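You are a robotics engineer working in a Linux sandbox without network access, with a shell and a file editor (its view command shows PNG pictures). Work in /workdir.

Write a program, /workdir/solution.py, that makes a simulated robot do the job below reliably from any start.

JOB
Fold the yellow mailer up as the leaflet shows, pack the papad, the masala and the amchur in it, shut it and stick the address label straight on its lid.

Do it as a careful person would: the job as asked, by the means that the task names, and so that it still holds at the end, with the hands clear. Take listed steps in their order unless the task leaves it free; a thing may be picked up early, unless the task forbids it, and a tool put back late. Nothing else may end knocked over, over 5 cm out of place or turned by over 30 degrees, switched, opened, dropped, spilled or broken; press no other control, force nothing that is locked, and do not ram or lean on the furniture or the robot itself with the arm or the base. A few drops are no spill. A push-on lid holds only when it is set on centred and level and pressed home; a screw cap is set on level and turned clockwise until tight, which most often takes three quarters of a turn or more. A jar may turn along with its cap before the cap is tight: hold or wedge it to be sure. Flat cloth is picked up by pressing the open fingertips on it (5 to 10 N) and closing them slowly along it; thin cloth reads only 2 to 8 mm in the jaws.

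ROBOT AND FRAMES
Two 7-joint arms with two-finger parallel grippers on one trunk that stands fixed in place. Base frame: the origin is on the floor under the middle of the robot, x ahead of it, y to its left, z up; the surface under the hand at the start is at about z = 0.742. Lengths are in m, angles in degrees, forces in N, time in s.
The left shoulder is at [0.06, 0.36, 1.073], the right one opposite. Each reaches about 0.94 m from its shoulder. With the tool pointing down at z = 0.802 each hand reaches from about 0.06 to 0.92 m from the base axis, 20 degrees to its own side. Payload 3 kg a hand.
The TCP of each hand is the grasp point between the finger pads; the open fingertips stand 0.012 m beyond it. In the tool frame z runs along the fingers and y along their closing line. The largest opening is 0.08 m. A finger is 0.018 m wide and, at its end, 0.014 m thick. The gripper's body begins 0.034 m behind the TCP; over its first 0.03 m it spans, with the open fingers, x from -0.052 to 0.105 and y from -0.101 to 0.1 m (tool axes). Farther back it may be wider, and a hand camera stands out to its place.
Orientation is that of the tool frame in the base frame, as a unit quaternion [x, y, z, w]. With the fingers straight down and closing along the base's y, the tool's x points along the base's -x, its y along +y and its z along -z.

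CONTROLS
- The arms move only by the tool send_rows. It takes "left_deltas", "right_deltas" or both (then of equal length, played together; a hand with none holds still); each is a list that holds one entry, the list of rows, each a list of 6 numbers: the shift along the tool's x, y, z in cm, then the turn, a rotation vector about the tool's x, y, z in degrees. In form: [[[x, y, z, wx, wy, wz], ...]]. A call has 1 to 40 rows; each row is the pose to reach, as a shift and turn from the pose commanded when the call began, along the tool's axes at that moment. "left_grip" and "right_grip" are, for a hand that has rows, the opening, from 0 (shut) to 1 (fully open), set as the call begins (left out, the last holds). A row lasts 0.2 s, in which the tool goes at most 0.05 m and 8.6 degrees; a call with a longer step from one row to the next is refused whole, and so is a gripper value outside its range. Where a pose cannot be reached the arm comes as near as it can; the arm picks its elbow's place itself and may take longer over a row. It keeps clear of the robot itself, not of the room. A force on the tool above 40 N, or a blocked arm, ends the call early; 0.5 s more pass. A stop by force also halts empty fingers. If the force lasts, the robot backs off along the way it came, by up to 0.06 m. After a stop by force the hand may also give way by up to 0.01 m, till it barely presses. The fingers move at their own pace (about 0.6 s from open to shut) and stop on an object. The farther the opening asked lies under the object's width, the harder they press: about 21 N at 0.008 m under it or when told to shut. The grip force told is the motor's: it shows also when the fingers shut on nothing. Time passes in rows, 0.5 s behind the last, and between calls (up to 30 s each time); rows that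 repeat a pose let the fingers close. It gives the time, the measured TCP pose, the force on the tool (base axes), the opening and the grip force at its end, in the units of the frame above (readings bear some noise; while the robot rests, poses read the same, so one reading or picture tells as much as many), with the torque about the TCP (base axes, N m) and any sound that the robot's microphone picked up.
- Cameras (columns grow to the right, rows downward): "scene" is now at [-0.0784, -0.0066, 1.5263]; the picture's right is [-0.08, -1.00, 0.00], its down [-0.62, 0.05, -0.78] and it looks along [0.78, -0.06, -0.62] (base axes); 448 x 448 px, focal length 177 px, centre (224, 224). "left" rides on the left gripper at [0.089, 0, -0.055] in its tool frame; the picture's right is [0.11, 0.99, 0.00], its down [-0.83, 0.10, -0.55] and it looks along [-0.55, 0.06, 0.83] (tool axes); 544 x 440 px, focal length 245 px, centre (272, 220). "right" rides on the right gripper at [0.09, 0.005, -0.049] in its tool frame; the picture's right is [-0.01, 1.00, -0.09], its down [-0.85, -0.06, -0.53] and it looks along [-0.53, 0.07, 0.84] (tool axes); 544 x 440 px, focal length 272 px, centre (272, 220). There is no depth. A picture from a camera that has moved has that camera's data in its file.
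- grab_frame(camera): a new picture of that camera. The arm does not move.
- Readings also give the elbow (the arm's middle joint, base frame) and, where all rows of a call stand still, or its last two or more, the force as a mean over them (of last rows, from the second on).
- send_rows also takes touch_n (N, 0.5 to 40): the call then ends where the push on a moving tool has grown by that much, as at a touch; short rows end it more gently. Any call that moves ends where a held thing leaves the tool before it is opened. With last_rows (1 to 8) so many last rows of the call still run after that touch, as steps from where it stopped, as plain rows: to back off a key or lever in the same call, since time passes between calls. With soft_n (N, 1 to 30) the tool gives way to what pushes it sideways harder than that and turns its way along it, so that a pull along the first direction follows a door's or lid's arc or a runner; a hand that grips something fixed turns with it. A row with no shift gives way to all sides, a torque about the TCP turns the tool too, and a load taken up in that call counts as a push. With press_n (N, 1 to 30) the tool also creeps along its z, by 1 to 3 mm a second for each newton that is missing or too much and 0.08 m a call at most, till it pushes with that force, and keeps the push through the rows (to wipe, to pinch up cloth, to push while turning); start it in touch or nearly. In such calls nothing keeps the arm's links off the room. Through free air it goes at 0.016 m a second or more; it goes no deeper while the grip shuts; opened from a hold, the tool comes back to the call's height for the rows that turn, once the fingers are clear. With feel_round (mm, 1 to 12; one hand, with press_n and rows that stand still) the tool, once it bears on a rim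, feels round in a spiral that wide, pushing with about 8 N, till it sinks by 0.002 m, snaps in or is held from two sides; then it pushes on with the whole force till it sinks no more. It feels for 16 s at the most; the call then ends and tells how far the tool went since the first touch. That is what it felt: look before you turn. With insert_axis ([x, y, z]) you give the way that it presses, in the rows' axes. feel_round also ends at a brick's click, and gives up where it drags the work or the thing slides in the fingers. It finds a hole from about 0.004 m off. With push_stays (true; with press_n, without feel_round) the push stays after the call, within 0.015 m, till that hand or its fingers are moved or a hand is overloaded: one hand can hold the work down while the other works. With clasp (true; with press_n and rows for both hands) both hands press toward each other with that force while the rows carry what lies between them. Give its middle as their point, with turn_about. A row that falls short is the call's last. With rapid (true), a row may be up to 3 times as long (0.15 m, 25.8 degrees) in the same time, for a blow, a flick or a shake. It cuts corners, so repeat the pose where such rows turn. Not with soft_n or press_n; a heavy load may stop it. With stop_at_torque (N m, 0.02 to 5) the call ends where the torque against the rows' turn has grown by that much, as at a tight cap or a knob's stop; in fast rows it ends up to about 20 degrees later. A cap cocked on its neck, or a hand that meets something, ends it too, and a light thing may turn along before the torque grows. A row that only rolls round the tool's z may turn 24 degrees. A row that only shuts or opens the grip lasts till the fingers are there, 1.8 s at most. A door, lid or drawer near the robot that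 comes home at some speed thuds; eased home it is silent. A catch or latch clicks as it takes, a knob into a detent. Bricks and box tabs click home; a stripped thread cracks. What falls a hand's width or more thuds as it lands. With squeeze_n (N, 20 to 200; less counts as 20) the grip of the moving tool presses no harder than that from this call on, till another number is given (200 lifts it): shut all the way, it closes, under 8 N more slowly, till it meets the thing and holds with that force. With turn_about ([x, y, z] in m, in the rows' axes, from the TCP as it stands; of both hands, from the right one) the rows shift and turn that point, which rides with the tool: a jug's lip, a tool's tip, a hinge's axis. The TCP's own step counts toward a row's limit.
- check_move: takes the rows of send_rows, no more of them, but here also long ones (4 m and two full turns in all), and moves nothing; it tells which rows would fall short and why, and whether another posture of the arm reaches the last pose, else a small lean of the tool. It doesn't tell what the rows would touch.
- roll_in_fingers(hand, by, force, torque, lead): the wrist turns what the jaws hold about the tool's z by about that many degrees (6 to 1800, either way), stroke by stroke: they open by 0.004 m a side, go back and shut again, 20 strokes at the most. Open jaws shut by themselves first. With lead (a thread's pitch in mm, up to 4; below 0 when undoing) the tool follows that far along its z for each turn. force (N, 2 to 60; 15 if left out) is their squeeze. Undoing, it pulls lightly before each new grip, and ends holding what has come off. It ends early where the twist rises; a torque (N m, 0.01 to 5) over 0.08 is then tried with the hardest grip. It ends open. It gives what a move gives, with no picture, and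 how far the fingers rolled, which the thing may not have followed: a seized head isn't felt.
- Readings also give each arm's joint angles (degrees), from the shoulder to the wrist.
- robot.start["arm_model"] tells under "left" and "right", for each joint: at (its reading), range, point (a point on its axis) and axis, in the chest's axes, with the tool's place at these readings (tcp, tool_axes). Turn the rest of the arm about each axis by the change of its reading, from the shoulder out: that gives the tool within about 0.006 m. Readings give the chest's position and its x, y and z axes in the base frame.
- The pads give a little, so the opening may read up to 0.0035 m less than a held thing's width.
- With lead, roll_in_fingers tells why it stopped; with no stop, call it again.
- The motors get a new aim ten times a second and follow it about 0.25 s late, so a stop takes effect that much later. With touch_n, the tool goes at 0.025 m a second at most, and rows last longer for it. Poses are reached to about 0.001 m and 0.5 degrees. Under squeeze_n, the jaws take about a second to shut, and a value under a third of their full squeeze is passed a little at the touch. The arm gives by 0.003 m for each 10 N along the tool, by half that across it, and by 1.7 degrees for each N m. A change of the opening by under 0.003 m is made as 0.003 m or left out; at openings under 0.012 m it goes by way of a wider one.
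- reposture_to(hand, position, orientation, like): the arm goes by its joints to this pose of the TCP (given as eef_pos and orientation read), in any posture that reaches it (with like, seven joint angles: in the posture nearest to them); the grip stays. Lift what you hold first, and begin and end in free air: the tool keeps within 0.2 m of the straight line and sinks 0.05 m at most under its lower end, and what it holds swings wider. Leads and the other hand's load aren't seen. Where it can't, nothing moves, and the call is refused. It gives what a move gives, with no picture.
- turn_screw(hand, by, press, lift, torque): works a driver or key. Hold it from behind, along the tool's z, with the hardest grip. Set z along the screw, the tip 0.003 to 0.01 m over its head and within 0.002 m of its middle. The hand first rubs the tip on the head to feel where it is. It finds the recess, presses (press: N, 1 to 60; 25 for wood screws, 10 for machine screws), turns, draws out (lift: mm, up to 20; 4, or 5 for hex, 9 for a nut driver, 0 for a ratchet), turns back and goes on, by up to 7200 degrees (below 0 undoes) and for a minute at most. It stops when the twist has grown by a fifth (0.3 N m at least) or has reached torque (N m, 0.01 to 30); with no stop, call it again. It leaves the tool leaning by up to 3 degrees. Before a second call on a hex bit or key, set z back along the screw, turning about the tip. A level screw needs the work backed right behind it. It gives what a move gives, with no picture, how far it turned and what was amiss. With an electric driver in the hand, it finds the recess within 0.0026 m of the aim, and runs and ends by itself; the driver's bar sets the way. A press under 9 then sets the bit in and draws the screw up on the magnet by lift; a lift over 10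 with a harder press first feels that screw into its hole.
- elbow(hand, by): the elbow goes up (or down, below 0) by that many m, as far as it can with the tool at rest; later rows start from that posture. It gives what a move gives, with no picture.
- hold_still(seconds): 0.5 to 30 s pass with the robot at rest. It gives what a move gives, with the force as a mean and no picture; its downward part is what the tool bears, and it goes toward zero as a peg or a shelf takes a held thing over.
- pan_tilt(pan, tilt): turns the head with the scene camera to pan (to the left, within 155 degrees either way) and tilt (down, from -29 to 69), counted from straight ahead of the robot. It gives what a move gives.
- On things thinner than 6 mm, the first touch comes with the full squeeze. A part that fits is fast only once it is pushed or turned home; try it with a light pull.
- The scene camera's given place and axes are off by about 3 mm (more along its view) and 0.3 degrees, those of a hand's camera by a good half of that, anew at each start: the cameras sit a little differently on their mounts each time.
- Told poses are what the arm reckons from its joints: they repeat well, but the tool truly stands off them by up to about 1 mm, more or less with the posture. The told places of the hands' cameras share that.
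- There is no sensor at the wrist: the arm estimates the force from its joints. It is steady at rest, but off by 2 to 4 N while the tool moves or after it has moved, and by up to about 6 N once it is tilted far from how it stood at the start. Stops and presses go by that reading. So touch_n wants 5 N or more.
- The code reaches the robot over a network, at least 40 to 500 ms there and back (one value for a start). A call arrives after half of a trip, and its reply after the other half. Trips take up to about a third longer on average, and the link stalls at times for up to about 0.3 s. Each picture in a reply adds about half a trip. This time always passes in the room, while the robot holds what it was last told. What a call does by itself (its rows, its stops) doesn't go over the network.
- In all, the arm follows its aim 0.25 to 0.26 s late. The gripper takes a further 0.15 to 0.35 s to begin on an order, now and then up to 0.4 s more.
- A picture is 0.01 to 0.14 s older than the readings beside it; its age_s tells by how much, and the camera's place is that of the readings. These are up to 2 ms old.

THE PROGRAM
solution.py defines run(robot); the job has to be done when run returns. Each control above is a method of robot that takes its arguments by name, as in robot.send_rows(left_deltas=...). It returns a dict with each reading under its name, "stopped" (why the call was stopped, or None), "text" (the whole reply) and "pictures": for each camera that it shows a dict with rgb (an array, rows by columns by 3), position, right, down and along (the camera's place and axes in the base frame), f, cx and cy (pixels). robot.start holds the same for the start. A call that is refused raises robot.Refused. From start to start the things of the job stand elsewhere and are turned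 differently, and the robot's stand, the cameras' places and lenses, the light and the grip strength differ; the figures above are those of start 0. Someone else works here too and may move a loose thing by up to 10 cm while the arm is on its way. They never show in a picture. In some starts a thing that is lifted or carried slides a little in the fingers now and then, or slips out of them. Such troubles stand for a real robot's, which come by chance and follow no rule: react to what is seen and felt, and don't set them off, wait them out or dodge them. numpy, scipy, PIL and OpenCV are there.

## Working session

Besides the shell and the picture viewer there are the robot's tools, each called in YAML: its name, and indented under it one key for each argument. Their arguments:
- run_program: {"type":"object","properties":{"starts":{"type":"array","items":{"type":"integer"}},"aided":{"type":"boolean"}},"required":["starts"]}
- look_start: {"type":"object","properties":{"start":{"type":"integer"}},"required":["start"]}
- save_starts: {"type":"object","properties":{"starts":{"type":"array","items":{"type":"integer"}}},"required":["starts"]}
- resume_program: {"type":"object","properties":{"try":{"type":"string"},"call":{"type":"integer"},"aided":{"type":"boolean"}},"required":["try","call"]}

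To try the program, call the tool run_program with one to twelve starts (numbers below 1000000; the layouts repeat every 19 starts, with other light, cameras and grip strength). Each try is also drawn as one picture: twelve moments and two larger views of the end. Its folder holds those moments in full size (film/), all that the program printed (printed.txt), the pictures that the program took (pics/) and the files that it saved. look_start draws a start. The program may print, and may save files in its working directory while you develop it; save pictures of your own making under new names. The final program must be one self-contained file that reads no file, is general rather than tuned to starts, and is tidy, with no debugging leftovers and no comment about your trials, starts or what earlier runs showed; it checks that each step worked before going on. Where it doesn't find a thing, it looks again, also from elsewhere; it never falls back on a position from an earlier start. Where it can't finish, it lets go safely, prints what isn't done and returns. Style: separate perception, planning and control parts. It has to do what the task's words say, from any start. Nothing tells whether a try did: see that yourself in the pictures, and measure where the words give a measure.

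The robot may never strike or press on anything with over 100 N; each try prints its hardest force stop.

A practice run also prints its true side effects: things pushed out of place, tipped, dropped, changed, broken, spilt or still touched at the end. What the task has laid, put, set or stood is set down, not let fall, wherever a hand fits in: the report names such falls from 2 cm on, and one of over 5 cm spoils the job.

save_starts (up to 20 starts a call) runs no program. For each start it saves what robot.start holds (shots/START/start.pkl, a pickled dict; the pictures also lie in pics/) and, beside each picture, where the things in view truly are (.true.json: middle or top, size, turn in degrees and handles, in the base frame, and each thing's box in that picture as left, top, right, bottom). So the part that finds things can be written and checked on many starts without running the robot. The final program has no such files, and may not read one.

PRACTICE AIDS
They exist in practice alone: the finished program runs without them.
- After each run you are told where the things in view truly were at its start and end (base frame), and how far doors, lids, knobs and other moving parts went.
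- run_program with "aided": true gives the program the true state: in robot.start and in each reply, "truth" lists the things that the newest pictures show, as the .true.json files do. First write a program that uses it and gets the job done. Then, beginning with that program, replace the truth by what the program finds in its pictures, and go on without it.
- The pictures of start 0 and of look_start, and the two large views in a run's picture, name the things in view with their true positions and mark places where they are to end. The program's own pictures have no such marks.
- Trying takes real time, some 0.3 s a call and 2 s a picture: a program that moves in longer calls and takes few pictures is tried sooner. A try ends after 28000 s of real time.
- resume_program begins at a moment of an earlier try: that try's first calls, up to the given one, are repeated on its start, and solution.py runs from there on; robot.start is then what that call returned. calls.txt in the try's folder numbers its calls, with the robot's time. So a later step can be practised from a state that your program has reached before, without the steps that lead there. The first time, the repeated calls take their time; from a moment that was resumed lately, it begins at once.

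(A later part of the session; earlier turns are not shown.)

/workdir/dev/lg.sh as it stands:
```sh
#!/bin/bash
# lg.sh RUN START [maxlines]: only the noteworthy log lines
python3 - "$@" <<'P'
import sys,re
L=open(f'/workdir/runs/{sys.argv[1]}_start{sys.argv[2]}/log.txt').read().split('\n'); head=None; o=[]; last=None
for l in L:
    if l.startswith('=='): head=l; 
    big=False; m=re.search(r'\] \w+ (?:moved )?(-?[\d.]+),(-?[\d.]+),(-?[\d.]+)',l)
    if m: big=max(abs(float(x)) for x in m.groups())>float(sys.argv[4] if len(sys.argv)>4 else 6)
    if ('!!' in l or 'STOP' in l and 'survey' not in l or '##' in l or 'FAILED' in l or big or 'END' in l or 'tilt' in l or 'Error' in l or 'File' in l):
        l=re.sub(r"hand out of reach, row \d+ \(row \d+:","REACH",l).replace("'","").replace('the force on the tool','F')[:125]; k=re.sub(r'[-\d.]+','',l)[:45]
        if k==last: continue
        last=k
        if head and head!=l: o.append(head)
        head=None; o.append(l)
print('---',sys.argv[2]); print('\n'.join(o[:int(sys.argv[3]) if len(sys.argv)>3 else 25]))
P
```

run_program:
  starts: [4,6,9,11,13,15,17,2]
  aided: true

```text
start 4: the program ran to its end; ended at 419 s after 186 calls; force stops 1, the hardest at 47 N; side effects: none; picture: runs/071_start4/film.png
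truly, at the start (base frame, m): yellow mailer middle [0.449, -0.037, 0.738], turned -79.0 degrees; papad middle [0.577, 0.329, 0.745], turned -80.0 degrees; yellow mailer inside top [0.454, -0.036, 0.739], turned -79.0 degrees; masala middle [0.659, 0.22, 0.747], turned -43.0 degrees; amchur middle [0.477, 0.308, 0.747], turned 34.0 degrees; address label middle [0.526, -0.348, 0.812], turned -70.0 degrees; yellow mailer right outer wall middle [0.474, -0.163, 0.738], turned to -0.0 degrees (shut 90.0, open 0.0); yellow mailer right back ear middle [0.555, -0.135, 0.738], turned to 0.0 degrees (shut 90.0, open 0.0); yellow mailer right wall top middle [0.481, -0.198, 0.738], turned to -0.0 degrees (shut 90.0, open 0.0); yellow mailer right inner wall middle [0.487, -0.232, 0.738], turned to -0.0 degrees (shut 90.0, open 0.0); yellow mailer back wall middle [0.534, -0.02, 0.738], turned to -0.0 degrees (shut 90.0, open 0.0); yellow mailer right front ear middle [0.389, -0.168, 0.738], turned to -0.0 degrees (shut 90.0, open 0.0); yellow mailer right lid wing middle [0.639, -0.111, 0.738], turned to 0.0 degrees (shut 90.0, open 0.0); label feeder middle [0.569, -0.333, 0.774], turned -70.0 degrees; yellow mailer front wall middle [0.365, -0.053, 0.738], turned to -0.0 degrees (shut 90.0, open 0.0); yellow mailer lid middle [0.617, -0.004, 0.738], turned to -0.0 degrees (shut 90.0, open 0.0)
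truly, at the end (base frame, m): yellow mailer middle [0.527, 0.069, 0.757], turned -76.0 degrees; papad middle [0.579, 0.336, 0.745], turned -78.0 degrees; yellow mailer inside top [0.531, 0.07, 0.757], turned -76.0 degrees; masala middle [0.709, 0.292, 0.747], turned 10.0 degrees; amchur middle [0.46, 0.318, 0.747], turned -74.0 degrees; address label middle [0.526, -0.348, 0.812], turned -70.0 degrees; yellow mailer left front ear middle [0.456, 0.172, 0.806], turned to -1.4 degrees (shut 90.0, open 0.0); yellow mailer front wall middle [0.485, 0.058, 0.807], turned to 84.0 degrees (shut 90.0, open 0.0); yellow mailer right front ear middle [0.513, -0.055, 0.806], turned to -1.1 degrees (shut 90.0, open 0.0); yellow mailer right inner wall middle [0.575, -0.124, 0.758], turned to 0.0 degrees (shut 90.0, open 0.0); yellow mailer right wall top middle [0.567, -0.091, 0.758], turned to 0.1 degrees (shut 90.0, open 0.0); yellow mailer left outer wall middle [0.496, 0.194, 0.758], turned to 1.1 degrees (shut 90.0, open 0.0); yellow mailer left wall top middle [0.487, 0.228, 0.759], turned to 1.3 degrees (shut 90.0, open 0.0); yellow mailer right outer wall middle [0.558, -0.056, 0.757], turned to 0.1 degrees (shut 90.0, open 0.0); yellow mailer left inner wall middle [0.48, 0.262, 0.761], turned to 1.4 degrees (shut 90.0, open 0.0); label feeder middle [0.569, -0.333, 0.774], turned -70.0 degrees
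truly, parts that move: yellow mailer right outer wall turns from 90 (shut) to 0 (open) degrees: -0 at the start, -0 to 0.1 on the way, 0.1 at the end; yellow mailer right back ear turns from 90 (shut) to 0 (open) degrees: 0 at the start, 0 to 0 on the way, 0 at the end; yellow mailer right wall top turns from 90 (shut) to 0 (open) degrees: -0 at the start, -0 to 0.1 on the way, 0.1 at the end; yellow mailer right inner wall turns from 90 (shut) to 0 (open) degrees: -0 at the start, -0 to -0 on the way, 0 at the end; yellow mailer back wall turns from 90 (shut) to 0 (open) degrees: -0 at the start, -0 to 79.2 on the way, 25.8 at the end; yellow mailer right front ear turns from 90 (shut) to 0 (open) degrees: -0 at the start, -11.5 to -0 on the way, -1.1 at the end; yellow mailer right lid wing turns from 90 (shut) to 0 (open) degrees: 0 at the start, 0 to 0 on the way, 0 at the end; yellow mailer front wall turns from 90 (shut) to 0 (open) degrees: -0 at the start, -0 to 140.4 on the way, 84 at the end

start 6: the program ran to its end; ended at 321 s after 148 calls; force stops 1, the hardest at 58 N; side effects: none; picture: runs/071_start6/film.png
truly, at the start (base frame, m): yellow mailer middle [0.46, 0.011, 0.733], turned -69.0 degrees; papad middle [0.34, 0.372, 0.741], turned -91.0 degrees; yellow mailer inside top [0.464, 0.012, 0.734], turned -69.0 degrees; masala middle [0.564, 0.322, 0.742], turned 120.0 degrees; amchur middle [0.515, 0.475, 0.742], turned -163.0 degrees; address label middle [0.7, -0.266, 0.807], turned -93.0 degrees; yellow mailer right back ear middle [0.575, -0.066, 0.733], turned to 0.0 degrees (shut 90.0, open 0.0); yellow mailer right outer wall middle [0.505, -0.105, 0.733], turned to -0.0 degrees (shut 90.0, open 0.0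); yellow mailer back wall middle [0.536, 0.04, 0.733], turned to -0.0 degrees (shut 90.0, open 0.0); yellow mailer right wall top middle [0.517, -0.136, 0.733], turned to -0.0 degrees (shut 90.0, open 0.0); yellow mailer right lid wing middle [0.647, -0.029, 0.733], turned to 0.0 degrees (shut 90.0, open 0.0); yellow mailer lid middle [0.609, 0.069, 0.733], turned to -0.0 degrees (shut 90.0, open 0.0); yellow mailer right inner wall middle [0.529, -0.166, 0.733], turned to -0.0 degrees (shut 90.0, open 0.0); yellow mailer right front ear middle [0.428, -0.124, 0.733], turned to -0.0 degrees (shut 90.0, open 0.0); yellow mailer front wall middle [0.385, -0.018, 0.733], turned to 0.0 degrees (shut 90.0, open 0.0); yellow mailer left lid wing middle [0.571, 0.167, 0.733], turned to 0.0 degrees (shut 90.0, open 0.0)
truly, at the end (base frame, m): yellow mailer middle [0.535, -0.001, 0.747], turned -93.0 degrees; papad middle [0.427, 0.346, 0.741], turned -124.0 degrees; yellow mailer inside top [0.539, -0.002, 0.747], turned -93.0 degrees; masala middle [0.564, 0.322, 0.742], turned 120.0 degrees; amchur middle [0.515, 0.475, 0.742], turned -163.0 degrees; address label middle [0.7, -0.266, 0.807], turned -93.0 degrees; yellow mailer left front ear middle [0.495, 0.114, 0.788], turned to -0.9 degrees (shut 90.0, open 0.0); yellow mailer right front ear middle [0.483, -0.112, 0.788], turned to -1.3 degrees (shut 90.0, open 0.0); yellow mailer right inner wall middle [0.525, -0.191, 0.748], turned to -0.0 degrees (shut 90.0, open 0.0); yellow mailer right wall top middle [0.527, -0.159, 0.747], turned to 0.7 degrees (shut 90.0, open 0.0); yellow mailer right outer wall middle [0.529, -0.126, 0.747], turned to 0.7 degrees (shut 90.0, open 0.0); yellow mailer left inner wall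 middle [0.545, 0.188, 0.748], turned to 0.5 degrees (shut 90.0, open 0.0); yellow mailer left wall top middle [0.543, 0.156, 0.747], turned to 0.6 degrees (shut 90.0, open 0.0); yellow mailer left outer wall middle [0.542, 0.123, 0.747], turned to 0.3 degrees (shut 90.0, open 0.0); yellow mailer front wall middle [0.49, 0.001, 0.789], turned to 81.9 degrees (shut 90.0, open 0.0); yellow mailer right back ear middle [0.606, -0.119, 0.74], turned to 0.0 degrees (shut 90.0, open 0.0)
truly, parts that move: yellow mailer right back ear turns from 90 (shut) to 0 (open) degrees: 0 at the start, 0 to 0 on the way, 0 at the end; yellow mailer right outer wall turns from 90 (shut) to 0 (open) degrees: -0 at the start, -0 to 0.7 on the way, 0.7 at the end; yellow mailer back wall turns from 90 (shut) to 0 (open) degrees: -0 at the start, -0 to 78.9 on the way, 28.3 at the end; yellow mailer right wall top turns from 90 (shut) to 0 (open) degrees: -0 at the start, -0 to 0.7 on the way, 0.7 at the end; yellow mailer right lid wing turns from 90 (shut) to 0 (open) degrees: 0 at the start, 0 to 0 on the way, 0 at the end; yellow mailer lid turns from 90 (shut) to 0 (open) degrees: -0 at the start, -0.5 to 11.8 on the way, -0.1 at the end; yellow mailer right inner wall turns from 90 (shut) to 0 (open) degrees: -0 at the start, -0 to -0 on the way, -0 at the end; yellow mailer right front ear turns from 90 (shut) to 0 (open) degrees: -0 at the start, -10.7 to -0 on the way, -1.3 at the end

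start 9: the program ran to its end; ended at 1214 s after 575 calls; force stops 2, the hardest at 40 N; side effects: none; picture: runs/071_start9/film.png
truly, at the start (base frame, m): yellow mailer middle [0.451, -0.283, 0.737], turned -119.0 degrees; papad middle [0.514, 0.102, 0.744], turned 157.0 degrees; yellow mailer inside top [0.455, -0.285, 0.738], turned -119.0 degrees; masala middle [0.525, -0.001, 0.745], turned -111.0 degrees; amchur middle [0.764, -0.08, 0.746], turned 90.0 degrees; address label middle [0.633, -0.643, 0.811], turned -130.0 degrees; yellow mailer right lid wing middle [0.553, -0.446, 0.737], turned to 0.0 degrees (shut 90.0, open 0.0); yellow mailer right back ear middle [0.474, -0.414, 0.737], turned to 0.0 degrees (shut 90.0, open 0.0); yellow mailer lid middle [0.598, -0.363, 0.737], turned to -0.0 degrees (shut 90.0, open 0.0); yellow mailer right wall top middle [0.381, -0.412, 0.737], turned to -0.0 degrees (shut 90.0, open 0.0); yellow mailer right outer wall middle [0.397, -0.383, 0.737], turned to -0.0 degrees (shut 90.0, open 0.0); yellow mailer back wall middle [0.525, -0.323, 0.737], turned to -0.0 degrees (shut 90.0, open 0.0); yellow mailer right inner wall middle [0.365, -0.441, 0.737], turned to -0.0 degrees (shut 90.0, open 0.0); yellow mailer left front ear middle [0.429, -0.152, 0.737], turned to -0.0 degrees (shut 90.0, open 0.0); yellow mailer tuck flap middle [0.667, -0.4, 0.737], turned to -0.0 degrees (shut 90.0, open 0.0); yellow mailer left inner wall middle [0.538, -0.125, 0.737], turned to -0.0 degrees (shut 90.0, open 0.0)
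truly, at the end (base frame, m): address label middle [0.557, -0.146, 0.796], turned -85.0 degrees; yellow mailer right wall top middle [0.559, -0.208, 0.797], turned to 93.4 degrees (shut 90.0, open 0.0); yellow mailer left wall top middle [0.546, -0.047, 0.797], turned to 78.6 degrees (shut 90.0, open 0.0); yellow mailer right lid wing middle [0.559, -0.199, 0.773], turned to 92.3 degrees (shut 90.0, open 0.0); yellow mailer right outer wall middle [0.559, -0.211, 0.767], turned to 89.6 degrees (shut 90.0, open 0.0); yellow mailer right inner wall middle [0.559, -0.204, 0.767], turned to 85.9 degrees (shut 90.0, open 0.0); yellow mailer left lid wing middle [0.548, -0.055, 0.773], turned to 90.5 degrees (shut 90.0, open 0.0); yellow mailer left outer wall middle [0.546, -0.043, 0.767], turned to 89.6 degrees (shut 90.0, open 0.0); yellow mailer left inner wall middle [0.546, -0.05, 0.769], turned to 100.5 degrees (shut 90.0, open 0.0); yellow mailer lid middle [0.553, -0.127, 0.794], turned to 91.5 degrees (shut 90.0, open 0.0); yellow mailer front wall middle [0.498, -0.132, 0.767], turned to 89.4 degrees (shut 90.0, open 0.0); yellow mailer back wall middle [0.606, -0.123, 0.767], turned to 91.0 degrees (shut 90.0, open 0.0); mailer leaflet middle [0.86, -0.393, 0.868], turned -103.0 degrees
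truly, parts that move: yellow mailer right lid wing turns from 90 (shut) to 0 (open) degrees: 0 at the start, 0 to 156.3 on the way, 92.3 at the end; yellow mailer right back ear turns from 90 (shut) to 0 (open) degrees: 0 at the start, -6.6 to 139.7 on the way, 89.5 at the end; yellow mailer lid turns from 90 (shut) to 0 (open) degrees: -0 at the start, -0.5 to 91.5 on the way, 91.5 at the end; yellow mailer right wall top turns from 90 (shut) to 0 (open) degrees: -0 at the start, -0.2 to 93.6 on the way, 93.4 at the end; yellow mailer right outer wall turns from 90 (shut) to 0 (open) degrees: -0 at the start, -1.2 to 90.5 on the way, 89.6 at the end; yellow mailer back wall turns from 90 (shut) to 0 (open) degrees: -0 at the start, -0 to 91.3 on the way, 91 at the end; yellow mailer right inner wall turns from 90 (shut) to 0 (open) degrees: -0 at the start, -0 to 122.7 on the way, 85.9 at the end; yellow mailer left front ear turns from 90 (shut) to 0 (open) degrees: -0 at the start, -9.6 to 138.2 on the way, 89.5 at the end

start 11: the program ran to its end; ended at 1070 s after 569 calls; force stops 0; side effects: none; picture: runs/071_start11/film.png
truly, at the start (base frame, m): yellow mailer middle [0.6, -0.261, 0.74], turned 27.0 degrees; papad middle [0.69, 0.031, 0.748], turned 87.0 degrees; yellow mailer inside top [0.599, -0.257, 0.741], turned 27.0 degrees; masala middle [0.817, 0.105, 0.749], turned -166.0 degrees; amchur middle [0.78, -0.087, 0.748], turned 135.0 degrees; address label middle [0.629, -0.625, 0.814], turned -101.0 degrees; yellow mailer left wall top middle [0.47, -0.327, 0.74], turned to -0.0 degrees (shut 90.0, open 0.0); yellow mailer tuck flap middle [0.494, -0.05, 0.74], turned to -0.0 degrees (shut 90.0, open 0.0);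 yellow mailer left inner wall middle [0.442, -0.341, 0.74], turned to -0.0 degrees (shut 90.0, open 0.0); yellow mailer left outer wall middle [0.497, -0.313, 0.74], turned to -0.0 degrees (shut 90.0, open 0.0); yellow mailer left back ear middle [0.469, -0.238, 0.74], turned to 0.0 degrees (shut 90.0, open 0.0); yellow mailer left front ear middle [0.541, -0.38, 0.74], turned to -0.0 degrees (shut 90.0, open 0.0); yellow mailer right lid wing middle [0.614, -0.074, 0.74], turned to 0.0 degrees (shut 90.0, open 0.0); yellow mailer left lid wing middle [0.442, -0.161, 0.74], turned to 0.0 degrees (shut 90.0, open 0.0); yellow mailer lid middle [0.528, -0.118, 0.74], turned to -0.0 degrees (shut 90.0, open 0.0); yellow mailer back wall middle [0.564, -0.188, 0.74], turned to -0.0 degrees (shut 90.0, open 0.0)
truly, at the end (base frame, m): address label middle [0.59, -0.169, 0.795], turned -89.0 degrees; yellow mailer right wall top middle [0.591, -0.233, 0.796], turned to 80.7 degrees (shut 90.0, open 0.0); yellow mailer left wall top middle [0.584, -0.065, 0.796], turned to 83.9 degrees (shut 90.0, open 0.0); yellow mailer right lid wing middle [0.592, -0.225, 0.773], turned to 91.3 degrees (shut 90.0, open 0.0); yellow mailer right outer wall middle [0.591, -0.237, 0.768], turned to 89.6 degrees (shut 90.0, open 0.0); yellow mailer right inner wall middle [0.591, -0.229, 0.769], turned to 98.4 degrees (shut 90.0, open 0.0); yellow mailer left lid wing middle [0.586, -0.073, 0.773], turned to 89.5 degrees (shut 90.0, open 0.0); yellow mailer left outer wall middle [0.584, -0.062, 0.768], turned to 89.5 degrees (shut 90.0, open 0.0); yellow mailer left inner wall middle [0.584, -0.069, 0.769], turned to 95.3 degrees (shut 90.0, open 0.0); yellow mailer lid middle [0.588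, -0.149, 0.793], turned to 91.5 degrees (shut 90.0, open 0.0); yellow mailer front wall middle [0.534, -0.151, 0.767], turned to 89.4 degrees (shut 90.0, open 0.0); yellow mailer back wall middle [0.64, -0.147, 0.768], turned to 91.0 degrees (shut 90.0, open 0.0); mailer leaflet middle [0.933, -0.303, 0.871], turned -99.0 degrees; label feeder middle [0.674, -0.633, 0.776], turned -101.0 degrees
truly, parts that move: yellow mailer left wall top turns from 90 (shut) to 0 (open) degrees: -0 at the start, -0.1 to 84.3 on the way, 83.9 at the end; yellow mailer tuck flap turns from 90 (shut) to 0 (open) degrees: -0 at the start, -0 to 126.5 on the way, 88 at the end; yellow mailer left inner wall turns from 90 (shut) to 0 (open) degrees: -0 at the start, -0 to 131.4 on the way, 95.3 at the end; yellow mailer left outer wall turns from 90 (shut) to 0 (open) degrees: -0 at the start, -0 to 90.5 on the way, 89.5 at the end; yellow mailer left back ear turns from 90 (shut) to 0 (open) degrees: 0 at the start, -6.8 to 136.3 on the way, 89.5 at the end; yellow mailer left front ear turns from 90 (shut) to 0 (open) degrees: -0 at the start, -6.3 to 140.2 on the way, 89.5 at the end; yellow mailer right lid wing turns from 90 (shut) to 0 (open) degrees: 0 at the start, 0 to 153.7 on the way, 91.3 at the end; yellow mailer left lid wing turns from 90 (shut) to 0 (open) degrees: 0 at the start, -1.4 to 152.7 on the way, 89.5 at the end

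start 13: the program ran to its end; ended at 1047 s after 526 calls; force stops 1, the hardest at 40 N; side effects: none; picture: runs/071_start13/film.png
truly, at the start (base frame, m): yellow mailer middle [0.721, -0.013, 0.733], turned 64.0 degrees; papad middle [0.802, 0.337, 0.741], turned 59.0 degrees; yellow mailer inside top [0.717, -0.012, 0.735], turned 64.0 degrees; masala middle [0.71, 0.343, 0.742], turned -147.0 degrees; amchur middle [0.718, 0.251, 0.742], turned -22.0 degrees; address label middle [0.636, -0.282, 0.807], turned -111.0 degrees; yellow mailer tuck flap middle [0.511, 0.087, 0.733], turned to -0.0 degrees (shut 90.0, open 0.0); yellow mailer right lid wing middle [0.618, 0.14, 0.733], turned to 0.0 degrees (shut 90.0, open 0.0); yellow mailer lid middle [0.578, 0.055, 0.733], turned to -0.0 degrees (shut 90.0, open 0.0); yellow mailer left back ear middle [0.605, -0.074, 0.733], turned to 0.0 degrees (shut 90.0, open 0.0); yellow mailer left wall top middle [0.659, -0.143, 0.733], turned to -0.0 degrees (shut 90.0, open 0.0); yellow mailer left inner wall middle [0.646, -0.17, 0.733], turned to 0.0 degrees (shut 90.0, open 0.0); yellow mailer left outer wall middle [0.672, -0.116, 0.733], turned to -0.0 degrees (shut 90.0, open 0.0); yellow mailer left lid wing middle [0.537, -0.03, 0.733], turned to 0.0 degrees (shut 90.0, open 0.0); yellow mailer right back ear middle [0.695, 0.115, 0.733], turned to 0.0 degrees (shut 90.0, open 0.0); label feeder middle [0.678, -0.298, 0.769], turned -111.0 degrees
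truly, at the end (base frame, m): yellow mailer middle [0.689, 0.109, 0.733], turned -63.0 degrees; papad middle [0.709, 0.075, 0.744], turned 26.0 degrees; yellow mailer inside top [0.692, 0.111, 0.735], turned -63.0 degrees; masala middle [0.67, 0.149, 0.745], turned -154.0 degrees; amchur middle [0.689, 0.112, 0.753], turned 26.0 degrees; address label middle [0.636, -0.282, 0.807], turned -111.0 degrees; yellow mailer left lid wing middle [0.693, 0.216, 0.839], turned to -1.3 degrees (shut 90.0, open 0.0); yellow mailer tuck flap middle [0.734, 0.131, 0.913], turned to 0.0 degrees (shut 90.0, open 0.0); yellow mailer right lid wing middle [0.764, 0.046, 0.839], turned to 38.3 degrees (shut 90.0, open 0.0); yellow mailer left wall top middle [0.652, 0.183, 0.788], turned to 92.0 degrees (shut 90.0, open 0.0); yellow mailer right wall top middle [0.726, 0.035, 0.789], turned to 80.4 degrees (shut 90.0, open 0.0); yellow mailer lid middle [0.735, 0.132, 0.839], turned to 0.8 degrees (shut 90.0, open 0.0); yellow mailer left outer wall middle [0.65, 0.186, 0.761], turned to 89.5 degrees (shut 90.0, open 0.0); yellow mailer left inner wall middle [0.654, 0.179, 0.761], turned to 87.2 degrees (shut 90.0, open 0.0); yellow mailer right outer wall middle [0.727, 0.032, 0.761], turned to 89.6 degrees (shut 90.0, open 0.0); yellow mailer right inner wall middle [0.724, 0.038, 0.763], turned to 98.8 degrees (shut 90.0, open 0.0)
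truly, parts that move: yellow mailer tuck flap turns from 90 (shut) to 0 (open) degrees: -0 at the start, -0 to -0 on the way, 0 at the end; yellow mailer right lid wing turns from 90 (shut) to 0 (open) degrees: 0 at the start, 0 to 38.3 on the way, 38.3 at the end; yellow mailer lid turns from 90 (shut) to 0 (open) degrees: -0 at the start, -0.4 to 13.2 on the way, 0.8 at the end; yellow mailer left back ear turns from 90 (shut) to 0 (open) degrees: 0 at the start, -6.7 to 135.4 on the way, 89.4 at the end; yellow mailer left wall top turns from 90 (shut) to 0 (open) degrees: -0 at the start, -0.1 to 92.3 on the way, 92 at the end; yellow mailer left inner wall turns from 90 (shut) to 0 (open) degrees: 0 at the start, 0 to 130.5 on the way, 87.2 at the end; yellow mailer left outer wall turns from 90 (shut) to 0 (open) degrees: -0 at the start, -0.2 to 90.5 on the way, 89.5 at the end; yellow mailer left lid wing turns from 90 (shut) to 0 (open) degrees: 0 at the start, -1.3 to 13.2 on the way, -1.3 at the end

start 15: the program ran to its end; ended at 1178 s after 574 calls; force stops 0; side effects: none; picture: runs/071_start15/film.png
truly, at the start (base frame, m): yellow mailer middle [0.492, -0.24, 0.749], turned 34.0 degrees; papad middle [0.432, 0.181, 0.757], turned 159.0 degrees; yellow mailer inside top [0.489, -0.236, 0.751], turned 34.0 degrees; masala middle [0.62, 0.139, 0.757], turned -125.0 degrees; amchur middle [0.61, 0.037, 0.758], turned -157.0 degrees; address label middle [0.507, -0.499, 0.823], turned -143.0 degrees; yellow mailer left outer wall middle [0.393, -0.307, 0.749], turned to -0.0 degrees (shut 90.0, open 0.0); yellow mailer left front ear middle [0.443, -0.369, 0.749], turned to -0.0 degrees (shut 90.0, open 0.0); yellow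 mailer left wall top middle [0.369, -0.324, 0.749], turned to -0.0 degrees (shut 90.0, open 0.0); yellow mailer front wall middle [0.537, -0.306, 0.749], turned to 0.0 degrees (shut 90.0, open 0.0); yellow mailer left inner wall middle [0.345, -0.34, 0.749], turned to 0.0 degrees (shut 90.0, open 0.0); yellow mailer left back ear middle [0.354, -0.239, 0.749], turned to 0.0 degrees (shut 90.0, open 0.0); yellow mailer back wall middle [0.446, -0.174, 0.749], turned to -0.0 degrees (shut 90.0, open 0.0); yellow mailer left lid wing middle [0.319, -0.166, 0.749], turned to 0.0 degrees (shut 90.0, open 0.0); yellow mailer right front ear middle [0.629, -0.241, 0.749], turned to -0.0 degrees (shut 90.0, open 0.0); yellow mailer lid middle [0.402, -0.109, 0.749], turned to -0.0 degrees (shut 90.0, open 0.0)
truly, at the end (base frame, m): address label middle [0.466, -0.082, 0.801], turned -77.0 degrees; yellow mailer right wall top middle [0.481, -0.148, 0.802], turned to 94.3 degrees (shut 90.0, open 0.0); yellow mailer left wall top middle [0.443, 0.027, 0.802], turned to 82.1 degrees (shut 90.0, open 0.0); yellow mailer right lid wing middle [0.481, -0.14, 0.781], turned to 88.8 degrees (shut 90.0, open 0.0); yellow mailer right outer wall middle [0.482, -0.151, 0.776], turned to 89.5 degrees (shut 90.0, open 0.0); yellow mailer right inner wall middle [0.48, -0.144, 0.776], turned to 84.9 degrees (shut 90.0, open 0.0); yellow mailer left lid wing middle [0.446, 0.019, 0.781], turned to 91.1 degrees (shut 90.0, open 0.0); yellow mailer left outer wall middle [0.442, 0.03, 0.776], turned to 89.5 degrees (shut 90.0, open 0.0); yellow mailer left inner wall middle [0.443, 0.023, 0.777], turned to 97.0 degrees (shut 90.0, open 0.0); yellow mailer lid middle [0.463, -0.06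, 0.799], turned to 91.5 degrees (shut 90.0, open 0.0); yellow mailer front wall middle [0.409, -0.072, 0.775], turned to 89.4 degrees (shut 90.0, open 0.0); yellow mailer tuck flap middle [0.412, -0.071, 0.774], turned to 88.0 degrees (shut 90.0, open 0.0); yellow mailer back wall middle [0.514, -0.049, 0.776], turned to 91.0 degrees (shut 90.0, open 0.0); mailer leaflet middle [0.792, -0.247, 0.881], turned -99.0 degrees; label feeder middle [0.534, -0.535, 0.785], turned -143.0 degrees
truly, parts that move: yellow mailer left outer wall turns from 90 (shut) to 0 (open) degrees: -0 at the start, -0 to 90.6 on the way, 89.5 at the end; yellow mailer left front ear turns from 90 (shut) to 0 (open) degrees: -0 at the start, -9.4 to 138.6 on the way, 89.5 at the end; yellow mailer left wall top turns from 90 (shut) to 0 (open) degrees: -0 at the start, -0.1 to 82.3 on the way, 82.1 at the end; yellow mailer front wall turns from 90 (shut) to 0 (open) degrees: 0 at the start, 0 to 139.1 on the way, 89.4 at the end; yellow mailer left inner wall turns from 90 (shut) to 0 (open) degrees: 0 at the start, 0 to 131.3 on the way, 97 at the end; yellow mailer left back ear turns from 90 (shut) to 0 (open) degrees: 0 at the start, -6.8 to 136.3 on the way, 89.5 at the end; yellow mailer back wall turns from 90 (shut) to 0 (open) degrees: -0 at the start, -0 to 91.5 on the way, 91 at the end; yellow mailer left lid wing turns from 90 (shut) to 0 (open) degrees: 0 at the start, -1.4 to 153.4 on the way, 91.1 at the end

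start 17: the program ran to its end; ended at 1132 s after 618 calls; force stops 1, the hardest at 53 N; side effects: none; picture: runs/071_start17/film.png
truly, at the start (base frame, m): yellow mailer middle [0.421, -0.297, 0.748], turned -85.0 degrees; papad middle [0.637, -0.011, 0.756], turned -112.0 degrees; yellow mailer inside top [0.426, -0.297, 0.749], turned -85.0 degrees; masala middle [0.548, -0.099, 0.757], turned 20.0 degrees; amchur middle [0.563, 0.06, 0.757], turned -123.0 degrees; address label middle [0.411, -0.587, 0.822], turned -130.0 degrees; label feeder middle [0.446, -0.617, 0.784], turned -130.0 degrees; yellow mailer right inner wall middle [0.437, -0.48, 0.748], turned to -0.0 degrees (shut 90.0, open 0.0); yellow mailer right wall top middle [0.435, -0.449, 0.748], turned to -0.0 degrees (shut 90.0, open 0.0); yellow mailer right outer wall middle [0.432, -0.417, 0.748], turned to -0.0 degrees (shut 90.0, open 0.0); yellow mailer right back ear middle [0.513, -0.402, 0.748], turned to 0.0 degrees (shut 90.0, open 0.0); yellow mailer right front ear middle [0.349, -0.416, 0.748], turned to -0.0 degrees (shut 90.0, open 0.0); yellow mailer right lid wing middle [0.596, -0.384, 0.748], turned to 0.0 degrees (shut 90.0, open 0.0); yellow mailer back wall middle [0.505, -0.29, 0.748], turned to -0.0 degrees (shut 90.0, open 0.0); yellow mailer front wall middle [0.338, -0.305, 0.748], turned to 0.0 degrees (shut 90.0, open 0.0); yellow mailer lid middle [0.587, -0.283, 0.748], turned to -0.0 degrees (shut 90.0, open 0.0)
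truly, at the end (base frame, m): address label middle [0.48, -0.095, 0.805], turned -77.0 degrees; yellow mailer right wall top middle [0.496, -0.16, 0.805], turned to 94.6 degrees (shut 90.0, open 0.0); yellow mailer left wall top middle [0.457, 0.012, 0.806], turned to 80.2 degrees (shut 90.0, open 0.0); yellow mailer right lid wing middle [0.495, -0.151, 0.782], turned to 92.8 degrees (shut 90.0, open 0.0); yellow mailer right outer wall middle [0.497, -0.163, 0.777], turned to 89.5 degrees (shut 90.0, open 0.0); yellow mailer right inner wall middle [0.495, -0.157, 0.777], turned to 84.6 degrees (shut 90.0, open 0.0); yellow mailer left lid wing middle [0.46, 0.004, 0.782], turned to 92.6 degrees (shut 90.0, open 0.0); yellow mailer left outer wall middle [0.456, 0.016, 0.777], turned to 89.6 degrees (shut 90.0, open 0.0); yellow mailer left inner wall middle [0.457, 0.009, 0.779], turned to 99.0 degrees (shut 90.0, open 0.0); yellow mailer lid middle [0.477, -0.074, 0.803], turned to 91.4 degrees (shut 90.0, open 0.0); yellow mailer front wall middle [0.422, -0.086, 0.776], turned to 89.4 degrees (shut 90.0, open 0.0); yellow mailer back wall middle [0.53, -0.062, 0.777], turned to 91.0 degrees (shut 90.0, open 0.0); mailer leaflet middle [0.838, -0.313, 0.879], turned -103.0 degrees
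truly, parts that move: yellow mailer right inner wall turns from 90 (shut) to 0 (open) degrees: -0 at the start, -0 to 110.2 on the way, 84.6 at the end; yellow mailer right wall top turns from 90 (shut) to 0 (open) degrees: -0 at the start, -0.2 to 95.1 on the way, 94.6 at the end; yellow mailer right outer wall turns from 90 (shut) to 0 (open) degrees: -0 at the start, -0.7 to 90.4 on the way, 89.5 at the end; yellow mailer right back ear turns from 90 (shut) to 0 (open) degrees: 0 at the start, -5.9 to 137 on the way, 89.5 at the end; yellow mailer right front ear turns from 90 (shut) to 0 (open) degrees: -0 at the start, -10.3 to 139.5 on the way, 89.5 at the end; yellow mailer right lid wing turns from 90 (shut) to 0 (open) degrees: 0 at the start, 0 to 156.5 on the way, 92.8 at the end; yellow mailer back wall turns from 90 (shut) to 0 (open) degrees: -0 at the start, -0 to 91.3 on the way, 91 at the end; yellow mailer front wall turns from 90 (shut) to 0 (open) degrees: 0 at the start, 0 to 139.6 on the way, 89.4 at the end

start 2: the program ran to its end; ended at 881 s after 449 calls; force stops 0; side effects: parcel amchur is still touched; picture: runs/071_start2/film.png
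truly, at the start (base frame, m): yellow mailer middle [0.556, -0.086, 0.736], turned -105.0 degrees; papad middle [0.75, 0.143, 0.743], turned 168.0 degrees; yellow mailer inside top [0.56, -0.087, 0.737], turned -105.0 degrees; masala middle [0.517, 0.314, 0.745], turned 95.0 degrees; amchur middle [0.418, 0.195, 0.744], turned 73.0 degrees; address label middle [0.656, -0.449, 0.81], turned -117.0 degrees; yellow mailer right outer wall middle [0.524, -0.204, 0.736], turned to -0.0 degrees (shut 90.0, open 0.0); yellow mailer left inner wall middle [0.603, 0.089, 0.736], turned to 0.0 degrees (shut 90.0, open 0.0); yellow mailer right wall top middle [0.516, -0.233, 0.736], turned to -0.0 degrees (shut 90.0, open 0.0); yellow mailer right front ear middle [0.453, -0.176, 0.736], turned to -0.0 degrees (shut 90.0, open 0.0); yellow mailer right inner wall middle [0.509, -0.261, 0.736], turned to 0.0 degrees (shut 90.0, open 0.0); yellow mailer right back ear middle [0.6, -0.216, 0.736], turned to 0.0 degrees (shut 90.0, open 0.0); yellow mailer left wall top middle [0.596, 0.061, 0.736], turned to -0.0 degrees (shut 90.0, open 0.0); yellow mailer front wall middle [0.482, -0.066, 0.736], turned to 0.0 degrees (shut 90.0, open 0.0); yellow mailer back wall middle [0.631, -0.106, 0.736], turned to -0.0 degrees (shut 90.0, open 0.0); yellow mailer left front ear middle [0.512, 0.044, 0.736], turned to -0.0 degrees (shut 90.0, open 0.0)
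truly, at the end (base frame, m): yellow mailer middle [0.546, -0.033, 0.736], turned -74.0 degrees; papad middle [0.565, -0.079, 0.746], turned -164.0 degrees; yellow mailer inside top [0.55, -0.032, 0.737], turned -74.0 degrees; masala middle [0.535, 0.009, 0.748], turned -164.0 degrees; amchur middle [0.509, 0.139, 1.0], turned 130.0 degrees; address label middle [0.656, -0.449, 0.81], turned -117.0 degrees; yellow mailer left lid wing middle [0.589, 0.087, 0.836], turned to 2.4 degrees (shut 90.0, open 0.0); yellow mailer tuck flap middle [0.636, -0.007, 0.905], turned to -0.0 degrees (shut 90.0, open 0.0); yellow mailer right lid wing middle [0.648, -0.11, 0.836], turned to 0.0 degrees (shut 90.0, open 0.0); yellow mailer right front ear middle [0.532, -0.137, 0.769], turned to 79.7 degrees (shut 90.0, open 0.0); yellow mailer lid middle [0.619, -0.012, 0.836], turned to -0.4 degrees (shut 90.0, open 0.0); yellow mailer left back ear middle [0.553, 0.069, 0.766], turned to 79.4 degrees (shut 90.0, open 0.0); yellow mailer left front ear middle [0.476, 0.05, 0.768], turned to 69.7 degrees (shut 90.0, open 0.0); yellow mailer right back ear middle [0.608, -0.115, 0.766], turned to 80.3 degrees (shut 90.0, open 0.0); yellow mailer left inner wall middle [0.495, 0.141, 0.736], turned to 0.0 degrees (shut 90.0, open 0.0); yellow mailer left wall top middle [0.503, 0.113, 0.736], turned to -0.3 degrees (shut 90.0, open 0.0)
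truly, parts that move: yellow mailer right outer wall turns from 90 (shut) to 0 (open) degrees: -0 at the start, -1.1 to 0.9 on the way, 0.2 at the end; yellow mailer left inner wall turns from 90 (shut) to 0 (open) degrees: 0 at the start, 0 to 0.2 on the way, 0 at the end; yellow mailer right wall top turns from 90 (shut) to 0 (open) degrees: -0 at the start, -0.2 to 0.3 on the way, -0.1 at the end; yellow mailer right front ear turns from 90 (shut) to 0 (open) degrees: -0 at the start, -0 to 135.5 on the way, 79.7 at the end; yellow mailer right inner wall turns from 90 (shut) to 0 (open) degrees: 0 at the start, 0 to 0.5 on the way, 0.2 at the end; yellow mailer right back ear turns from 90 (shut) to 0 (open) degrees: 0 at the start, -6.8 to 136.8 on the way, 80.3 at the end; yellow mailer left wall top turns from 90 (shut) to 0 (open) degrees: -0 at the start, -0.3 to 0.1 on the way, -0.3 at the end; yellow mailer front wall turns from 90 (shut) to 0 (open) degrees: 0 at the start, 0 to 129.8 on the way, 62.3 at the end
```

```bash
cd /workdir; for s in 4 6 13 2; do dev/lg.sh 071 $s 16 2.5; done; for s in 9 11 15 17; do dev/lg.sh 071 $s 14 2.5 | grep -v heard; grep "label" runs/071_start$s/log.txt | grep -v "==\|^\["; done
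```

```text
--- 4
== 4 @115 t=246 fold_back
!! While trying to fold up the back wall: the back wall did not rise
[158] fold_back 0.6,1.0,-0.2 q0.48 tilt 11 ba=28/17 rfe=-1/6
!! While trying to fold up the back wall: the back wall did not rise
[166] watch 0.3,4.9,-0.2 q0.61 tilt 29 ba=-1/-1 li=1/1 rfe=-1/7
[170] ready -0.1,5.8,-0.2 q0.59 tilt 29 rfe=-1/7
[172] STOP [press+1, fold_back+4] in row 14 (right hand): F passed its limit at 4
!! While trying to fold up the back wall: stopped in row 14 (right hand): F passed its limit at 47 N (the reading
FAILED fold up the back wall
--- 6
== 1 @26 t=52 make_room
[28] ## [find_carton+4, take+3] right REACH the arm would meet the other arm; short by 0.009 m and 0.0 degrees)
== 4 @89 t=192 fold_back
[107] fold_back 2.1,0.2,-0.1 q0.49 tilt 11 ba=28/18 rfe=-1/8
!! While trying to fold up the back wall: the back wall did not rise
[115] watch 0.8,5.1,-0.1 q0.52 tilt 29 fr=83/75 ba=-1/-1 li=1/1 rfe=-1/6
[119] ready 0.6,5.5,-0.2 q0.53 tilt 29 fr=83/74 rfe=-1/6
[121] STOP [press+1, fold_back+4] in row 14 (right hand): F passed its limit at 5
!! While trying to fold up the back wall: stopped in row 14 (right hand): F passed its limit at 58 N (the reading
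!! While trying to fold up the back wall: the mailer is not where it was
[148] watch 0.4,0.0,0.2 q0.43 tilt 15 fr=82/91 ba=10/10 li=4/4 lfe=-1/8 rfe=-1/8
FAILED fold up the back wall
--- 13
== 2 @67 t=133 drag
[96] STOP [slide+11, drag+8] in row 26 (right hand): F passed its limit at 4
== 9 @251 t=578 roll_side
[286] ## [clicks+3, lock+15] heard click
== 14 @415 t=874 fold_wing
[431] ## [fold_wing+6] right REACH the arm is stretched; short by 0.007 m and 3.0 degrees)
!! While trying to fold in the right wing: an arm does not reach
[479] ## [withdraw+6] right REACH the arm is stretched; short by 0.012 m and 0.0 degrees)
[505] ## [fold_wing+6] right REACH the arm is stretched; short by 0.005 m and 2.0 degrees)
!! While trying to fold in the right wing: an arm does not reach
[515] ## [withdraw+6] right REACH the arm is stretched; short by 0.012 m and 0.0 degrees)
FAILED fold in the right wing
--- 2
== 9 @194 t=448 roll_side
!! While trying to roll the left wall over: found nothing to hold down
== 10 @218 t=483 roll_side
!! While trying to roll the right wall over: found nothing to hold down
[240] watch 0.6,-3.4,0.6 q0.48 li=-0/-10 lfe=80/89 lbe=79/90 rfe=80/90 rbe=80/90 lr=-0/90 li=0/90 ro=95/95
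== 11 @240 t=519 pack
[244] ready 0.3,-3.0,0.2 q0.44 lfe=80/89 rfe=80/90 lr=-0/90 li=0/90 lo=0/95 rr=-0/90 ri=0/90 ro=0/95
[259] pack 3.1,-7.2,3.6 q0.42 fr=62/94 lfe=80/88 lbe=79/90 lr=-0/90 li=0/90 lo=0/95 rr=-0/90 ri=0/90
[267] watch 0.6,-2.6,0.5 q0.49 li=-0/-6 lfe=80/88 lbe=79/90 rfe=80/90 lr=-0/90 li=0/90
== 12 @267 t=568 pack
[271] ready 0.4,-3.1,-0.0 q0.46 lfe=80/88 rfe=80/90 rw=0/-4 lr=-0/90 li=0/90 lo=0/95 rr=-0/90 ri=0/90 ro=0/95
!! While trying to pack the masala: the mailer is not where it was
[294] watch 0.4,-3.3,0.3 q0.47 li=-0/-6 lfe=80/88 lbe=79/91 rfe=80/90 lr=-0/90 li=0/90
== 13 @327 t=682 pack
[332] ready 1.6,-3.1,-0.0 q0.46 lfe=80/88 rfe=80/90 rw=0/-4 lr=-0/90 li=0/90 lo=0/95 rr=-0/90 ri=0/90 ro=0/95
!! While trying to pack the amchur: the mailer is not where it was
--- 9
== 2 @68 t=158 drag
[78] STOP [slide+11, drag+8] in row 13 (right hand): F passed its limit at 4
== 9 @244 t=578 roll_side
== 10 @290 t=661 roll_side
[321] STOP [clicks+3, lock+15] in row 8 (right hand): F passed its limit at 40
== 18 @515 t=1091 turn_box
[526] watch -0.1,0.6,11.3 q0.73 lr=79/90 li=100/90 ri=86/90
== 19 @526 t=1112 take_label
[532] ready -0.9,0.6,10.7 q0.64 lr=79/90 li=100/90
== 22 @575 t=1212 END
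  held label -3.1 23.2 2.9 q0.43
  label [18.7  2.4 61.4] 0.1 q0.81 True
--- 11
== 9 @239 t=499 roll_side
== 18 @501 t=952 turn_box
[512] watch -1.6,0.4,21.6 q0.74 lr=84/90 li=95/90 rr=81/90 ri=98/90
== 19 @512 t=970 take_label
[518] ready -1.1,0.3,21.6 q0.67 lr=84/90 li=95/90 rr=81/90 ri=98/90
== 20 @530 t=1008 lay_label
[538] ## [lay_label+12] left hand out of reach,  row 5 (row 5: the arm is stretched; short by 0.006 m and 0.0 degrees)
[545] ## [lay_label+17] right REACH the arm would meet the other arm; short by 0.024 m and 0.0 degrees)
== 22 @569 t=1070 END
  held label -2.7 29.8 2.8 q0.61
  label [19.6  1.2 57. ] -1.1 q0.82 True
--- 15
== 1 @26 t=50 make_room
!! While trying to put the masala aside: the masala is no longer there
== 9 @253 t=570 roll_side
== 17 @491 t=1017 tuck
[501] STOP [tuck+7] in row 8 (right hand): the held thing left the tool; the commanded 
== 18 @511 t=1057 turn_box
[522] watch 0.1,-1.4,12.6 q0.77 lr=82/90 li=97/90 rr=94/90 ri=85/90
== 19 @522 t=1075 take_label
[527] ready -0.6,-2.0,12.7 q0.77 lr=82/90 li=97/90 rr=94/90
!! While trying to take the label: it found no way there; nothing moved
== 20 @545 t=1121 lay_label
[551] lay_label 2.6,-0.3,-0.2 q0.60 lr=82/90 li=97/90 rr=94/90 ri=85/90
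== 22 @574 t=1176 END
!! While trying to take the label: it found no way there; nothing moved
  held label -4.3 28.9 2.3 q0.42
  label [21.3 -1.3 53.8] 0.5 q0.79 True
--- 17
== 1 @26 t=44 make_room
!! While trying to put the amchur aside: the amchur is no longer there
[76] STOP [park+2, make_room+4] in row 3 (left hand): the held thing left the tool; the commanded p
!! While trying to put the amchur aside: stopped in row 3 (left hand): the held thing left the tool; the commanded pose is no
== 9 @258 t=531 roll_side
== 13 @401 t=756 pack
[417] STOP [pack+6] in row 9 (right hand): F passed its limit at 53
!! While trying to pack the amchur: stopped in row 9 (right hand): F passed its limit at 53 N (the readings are f
[421] STOP [withdraw+9] in row 12 (right hand): the held thing left the tool; the commanded
[438] ## [find_carton+4, take+3] right REACH the arm is stretched; short by 0.008 m and 2.0 degrees)
== 18 @556 t=1025 turn_box
[567] watch -1.2,-3.7,11.0 q0.80 lr=80/90 li=99/90 rr=95/90 ri=85/90
!! While trying to take the label: it found no way there; nothing moved
  held label -4.4 27.1 3.3 q0.56
  label [20.6 -1.4 58.9] -0.4 q0.83 True
```

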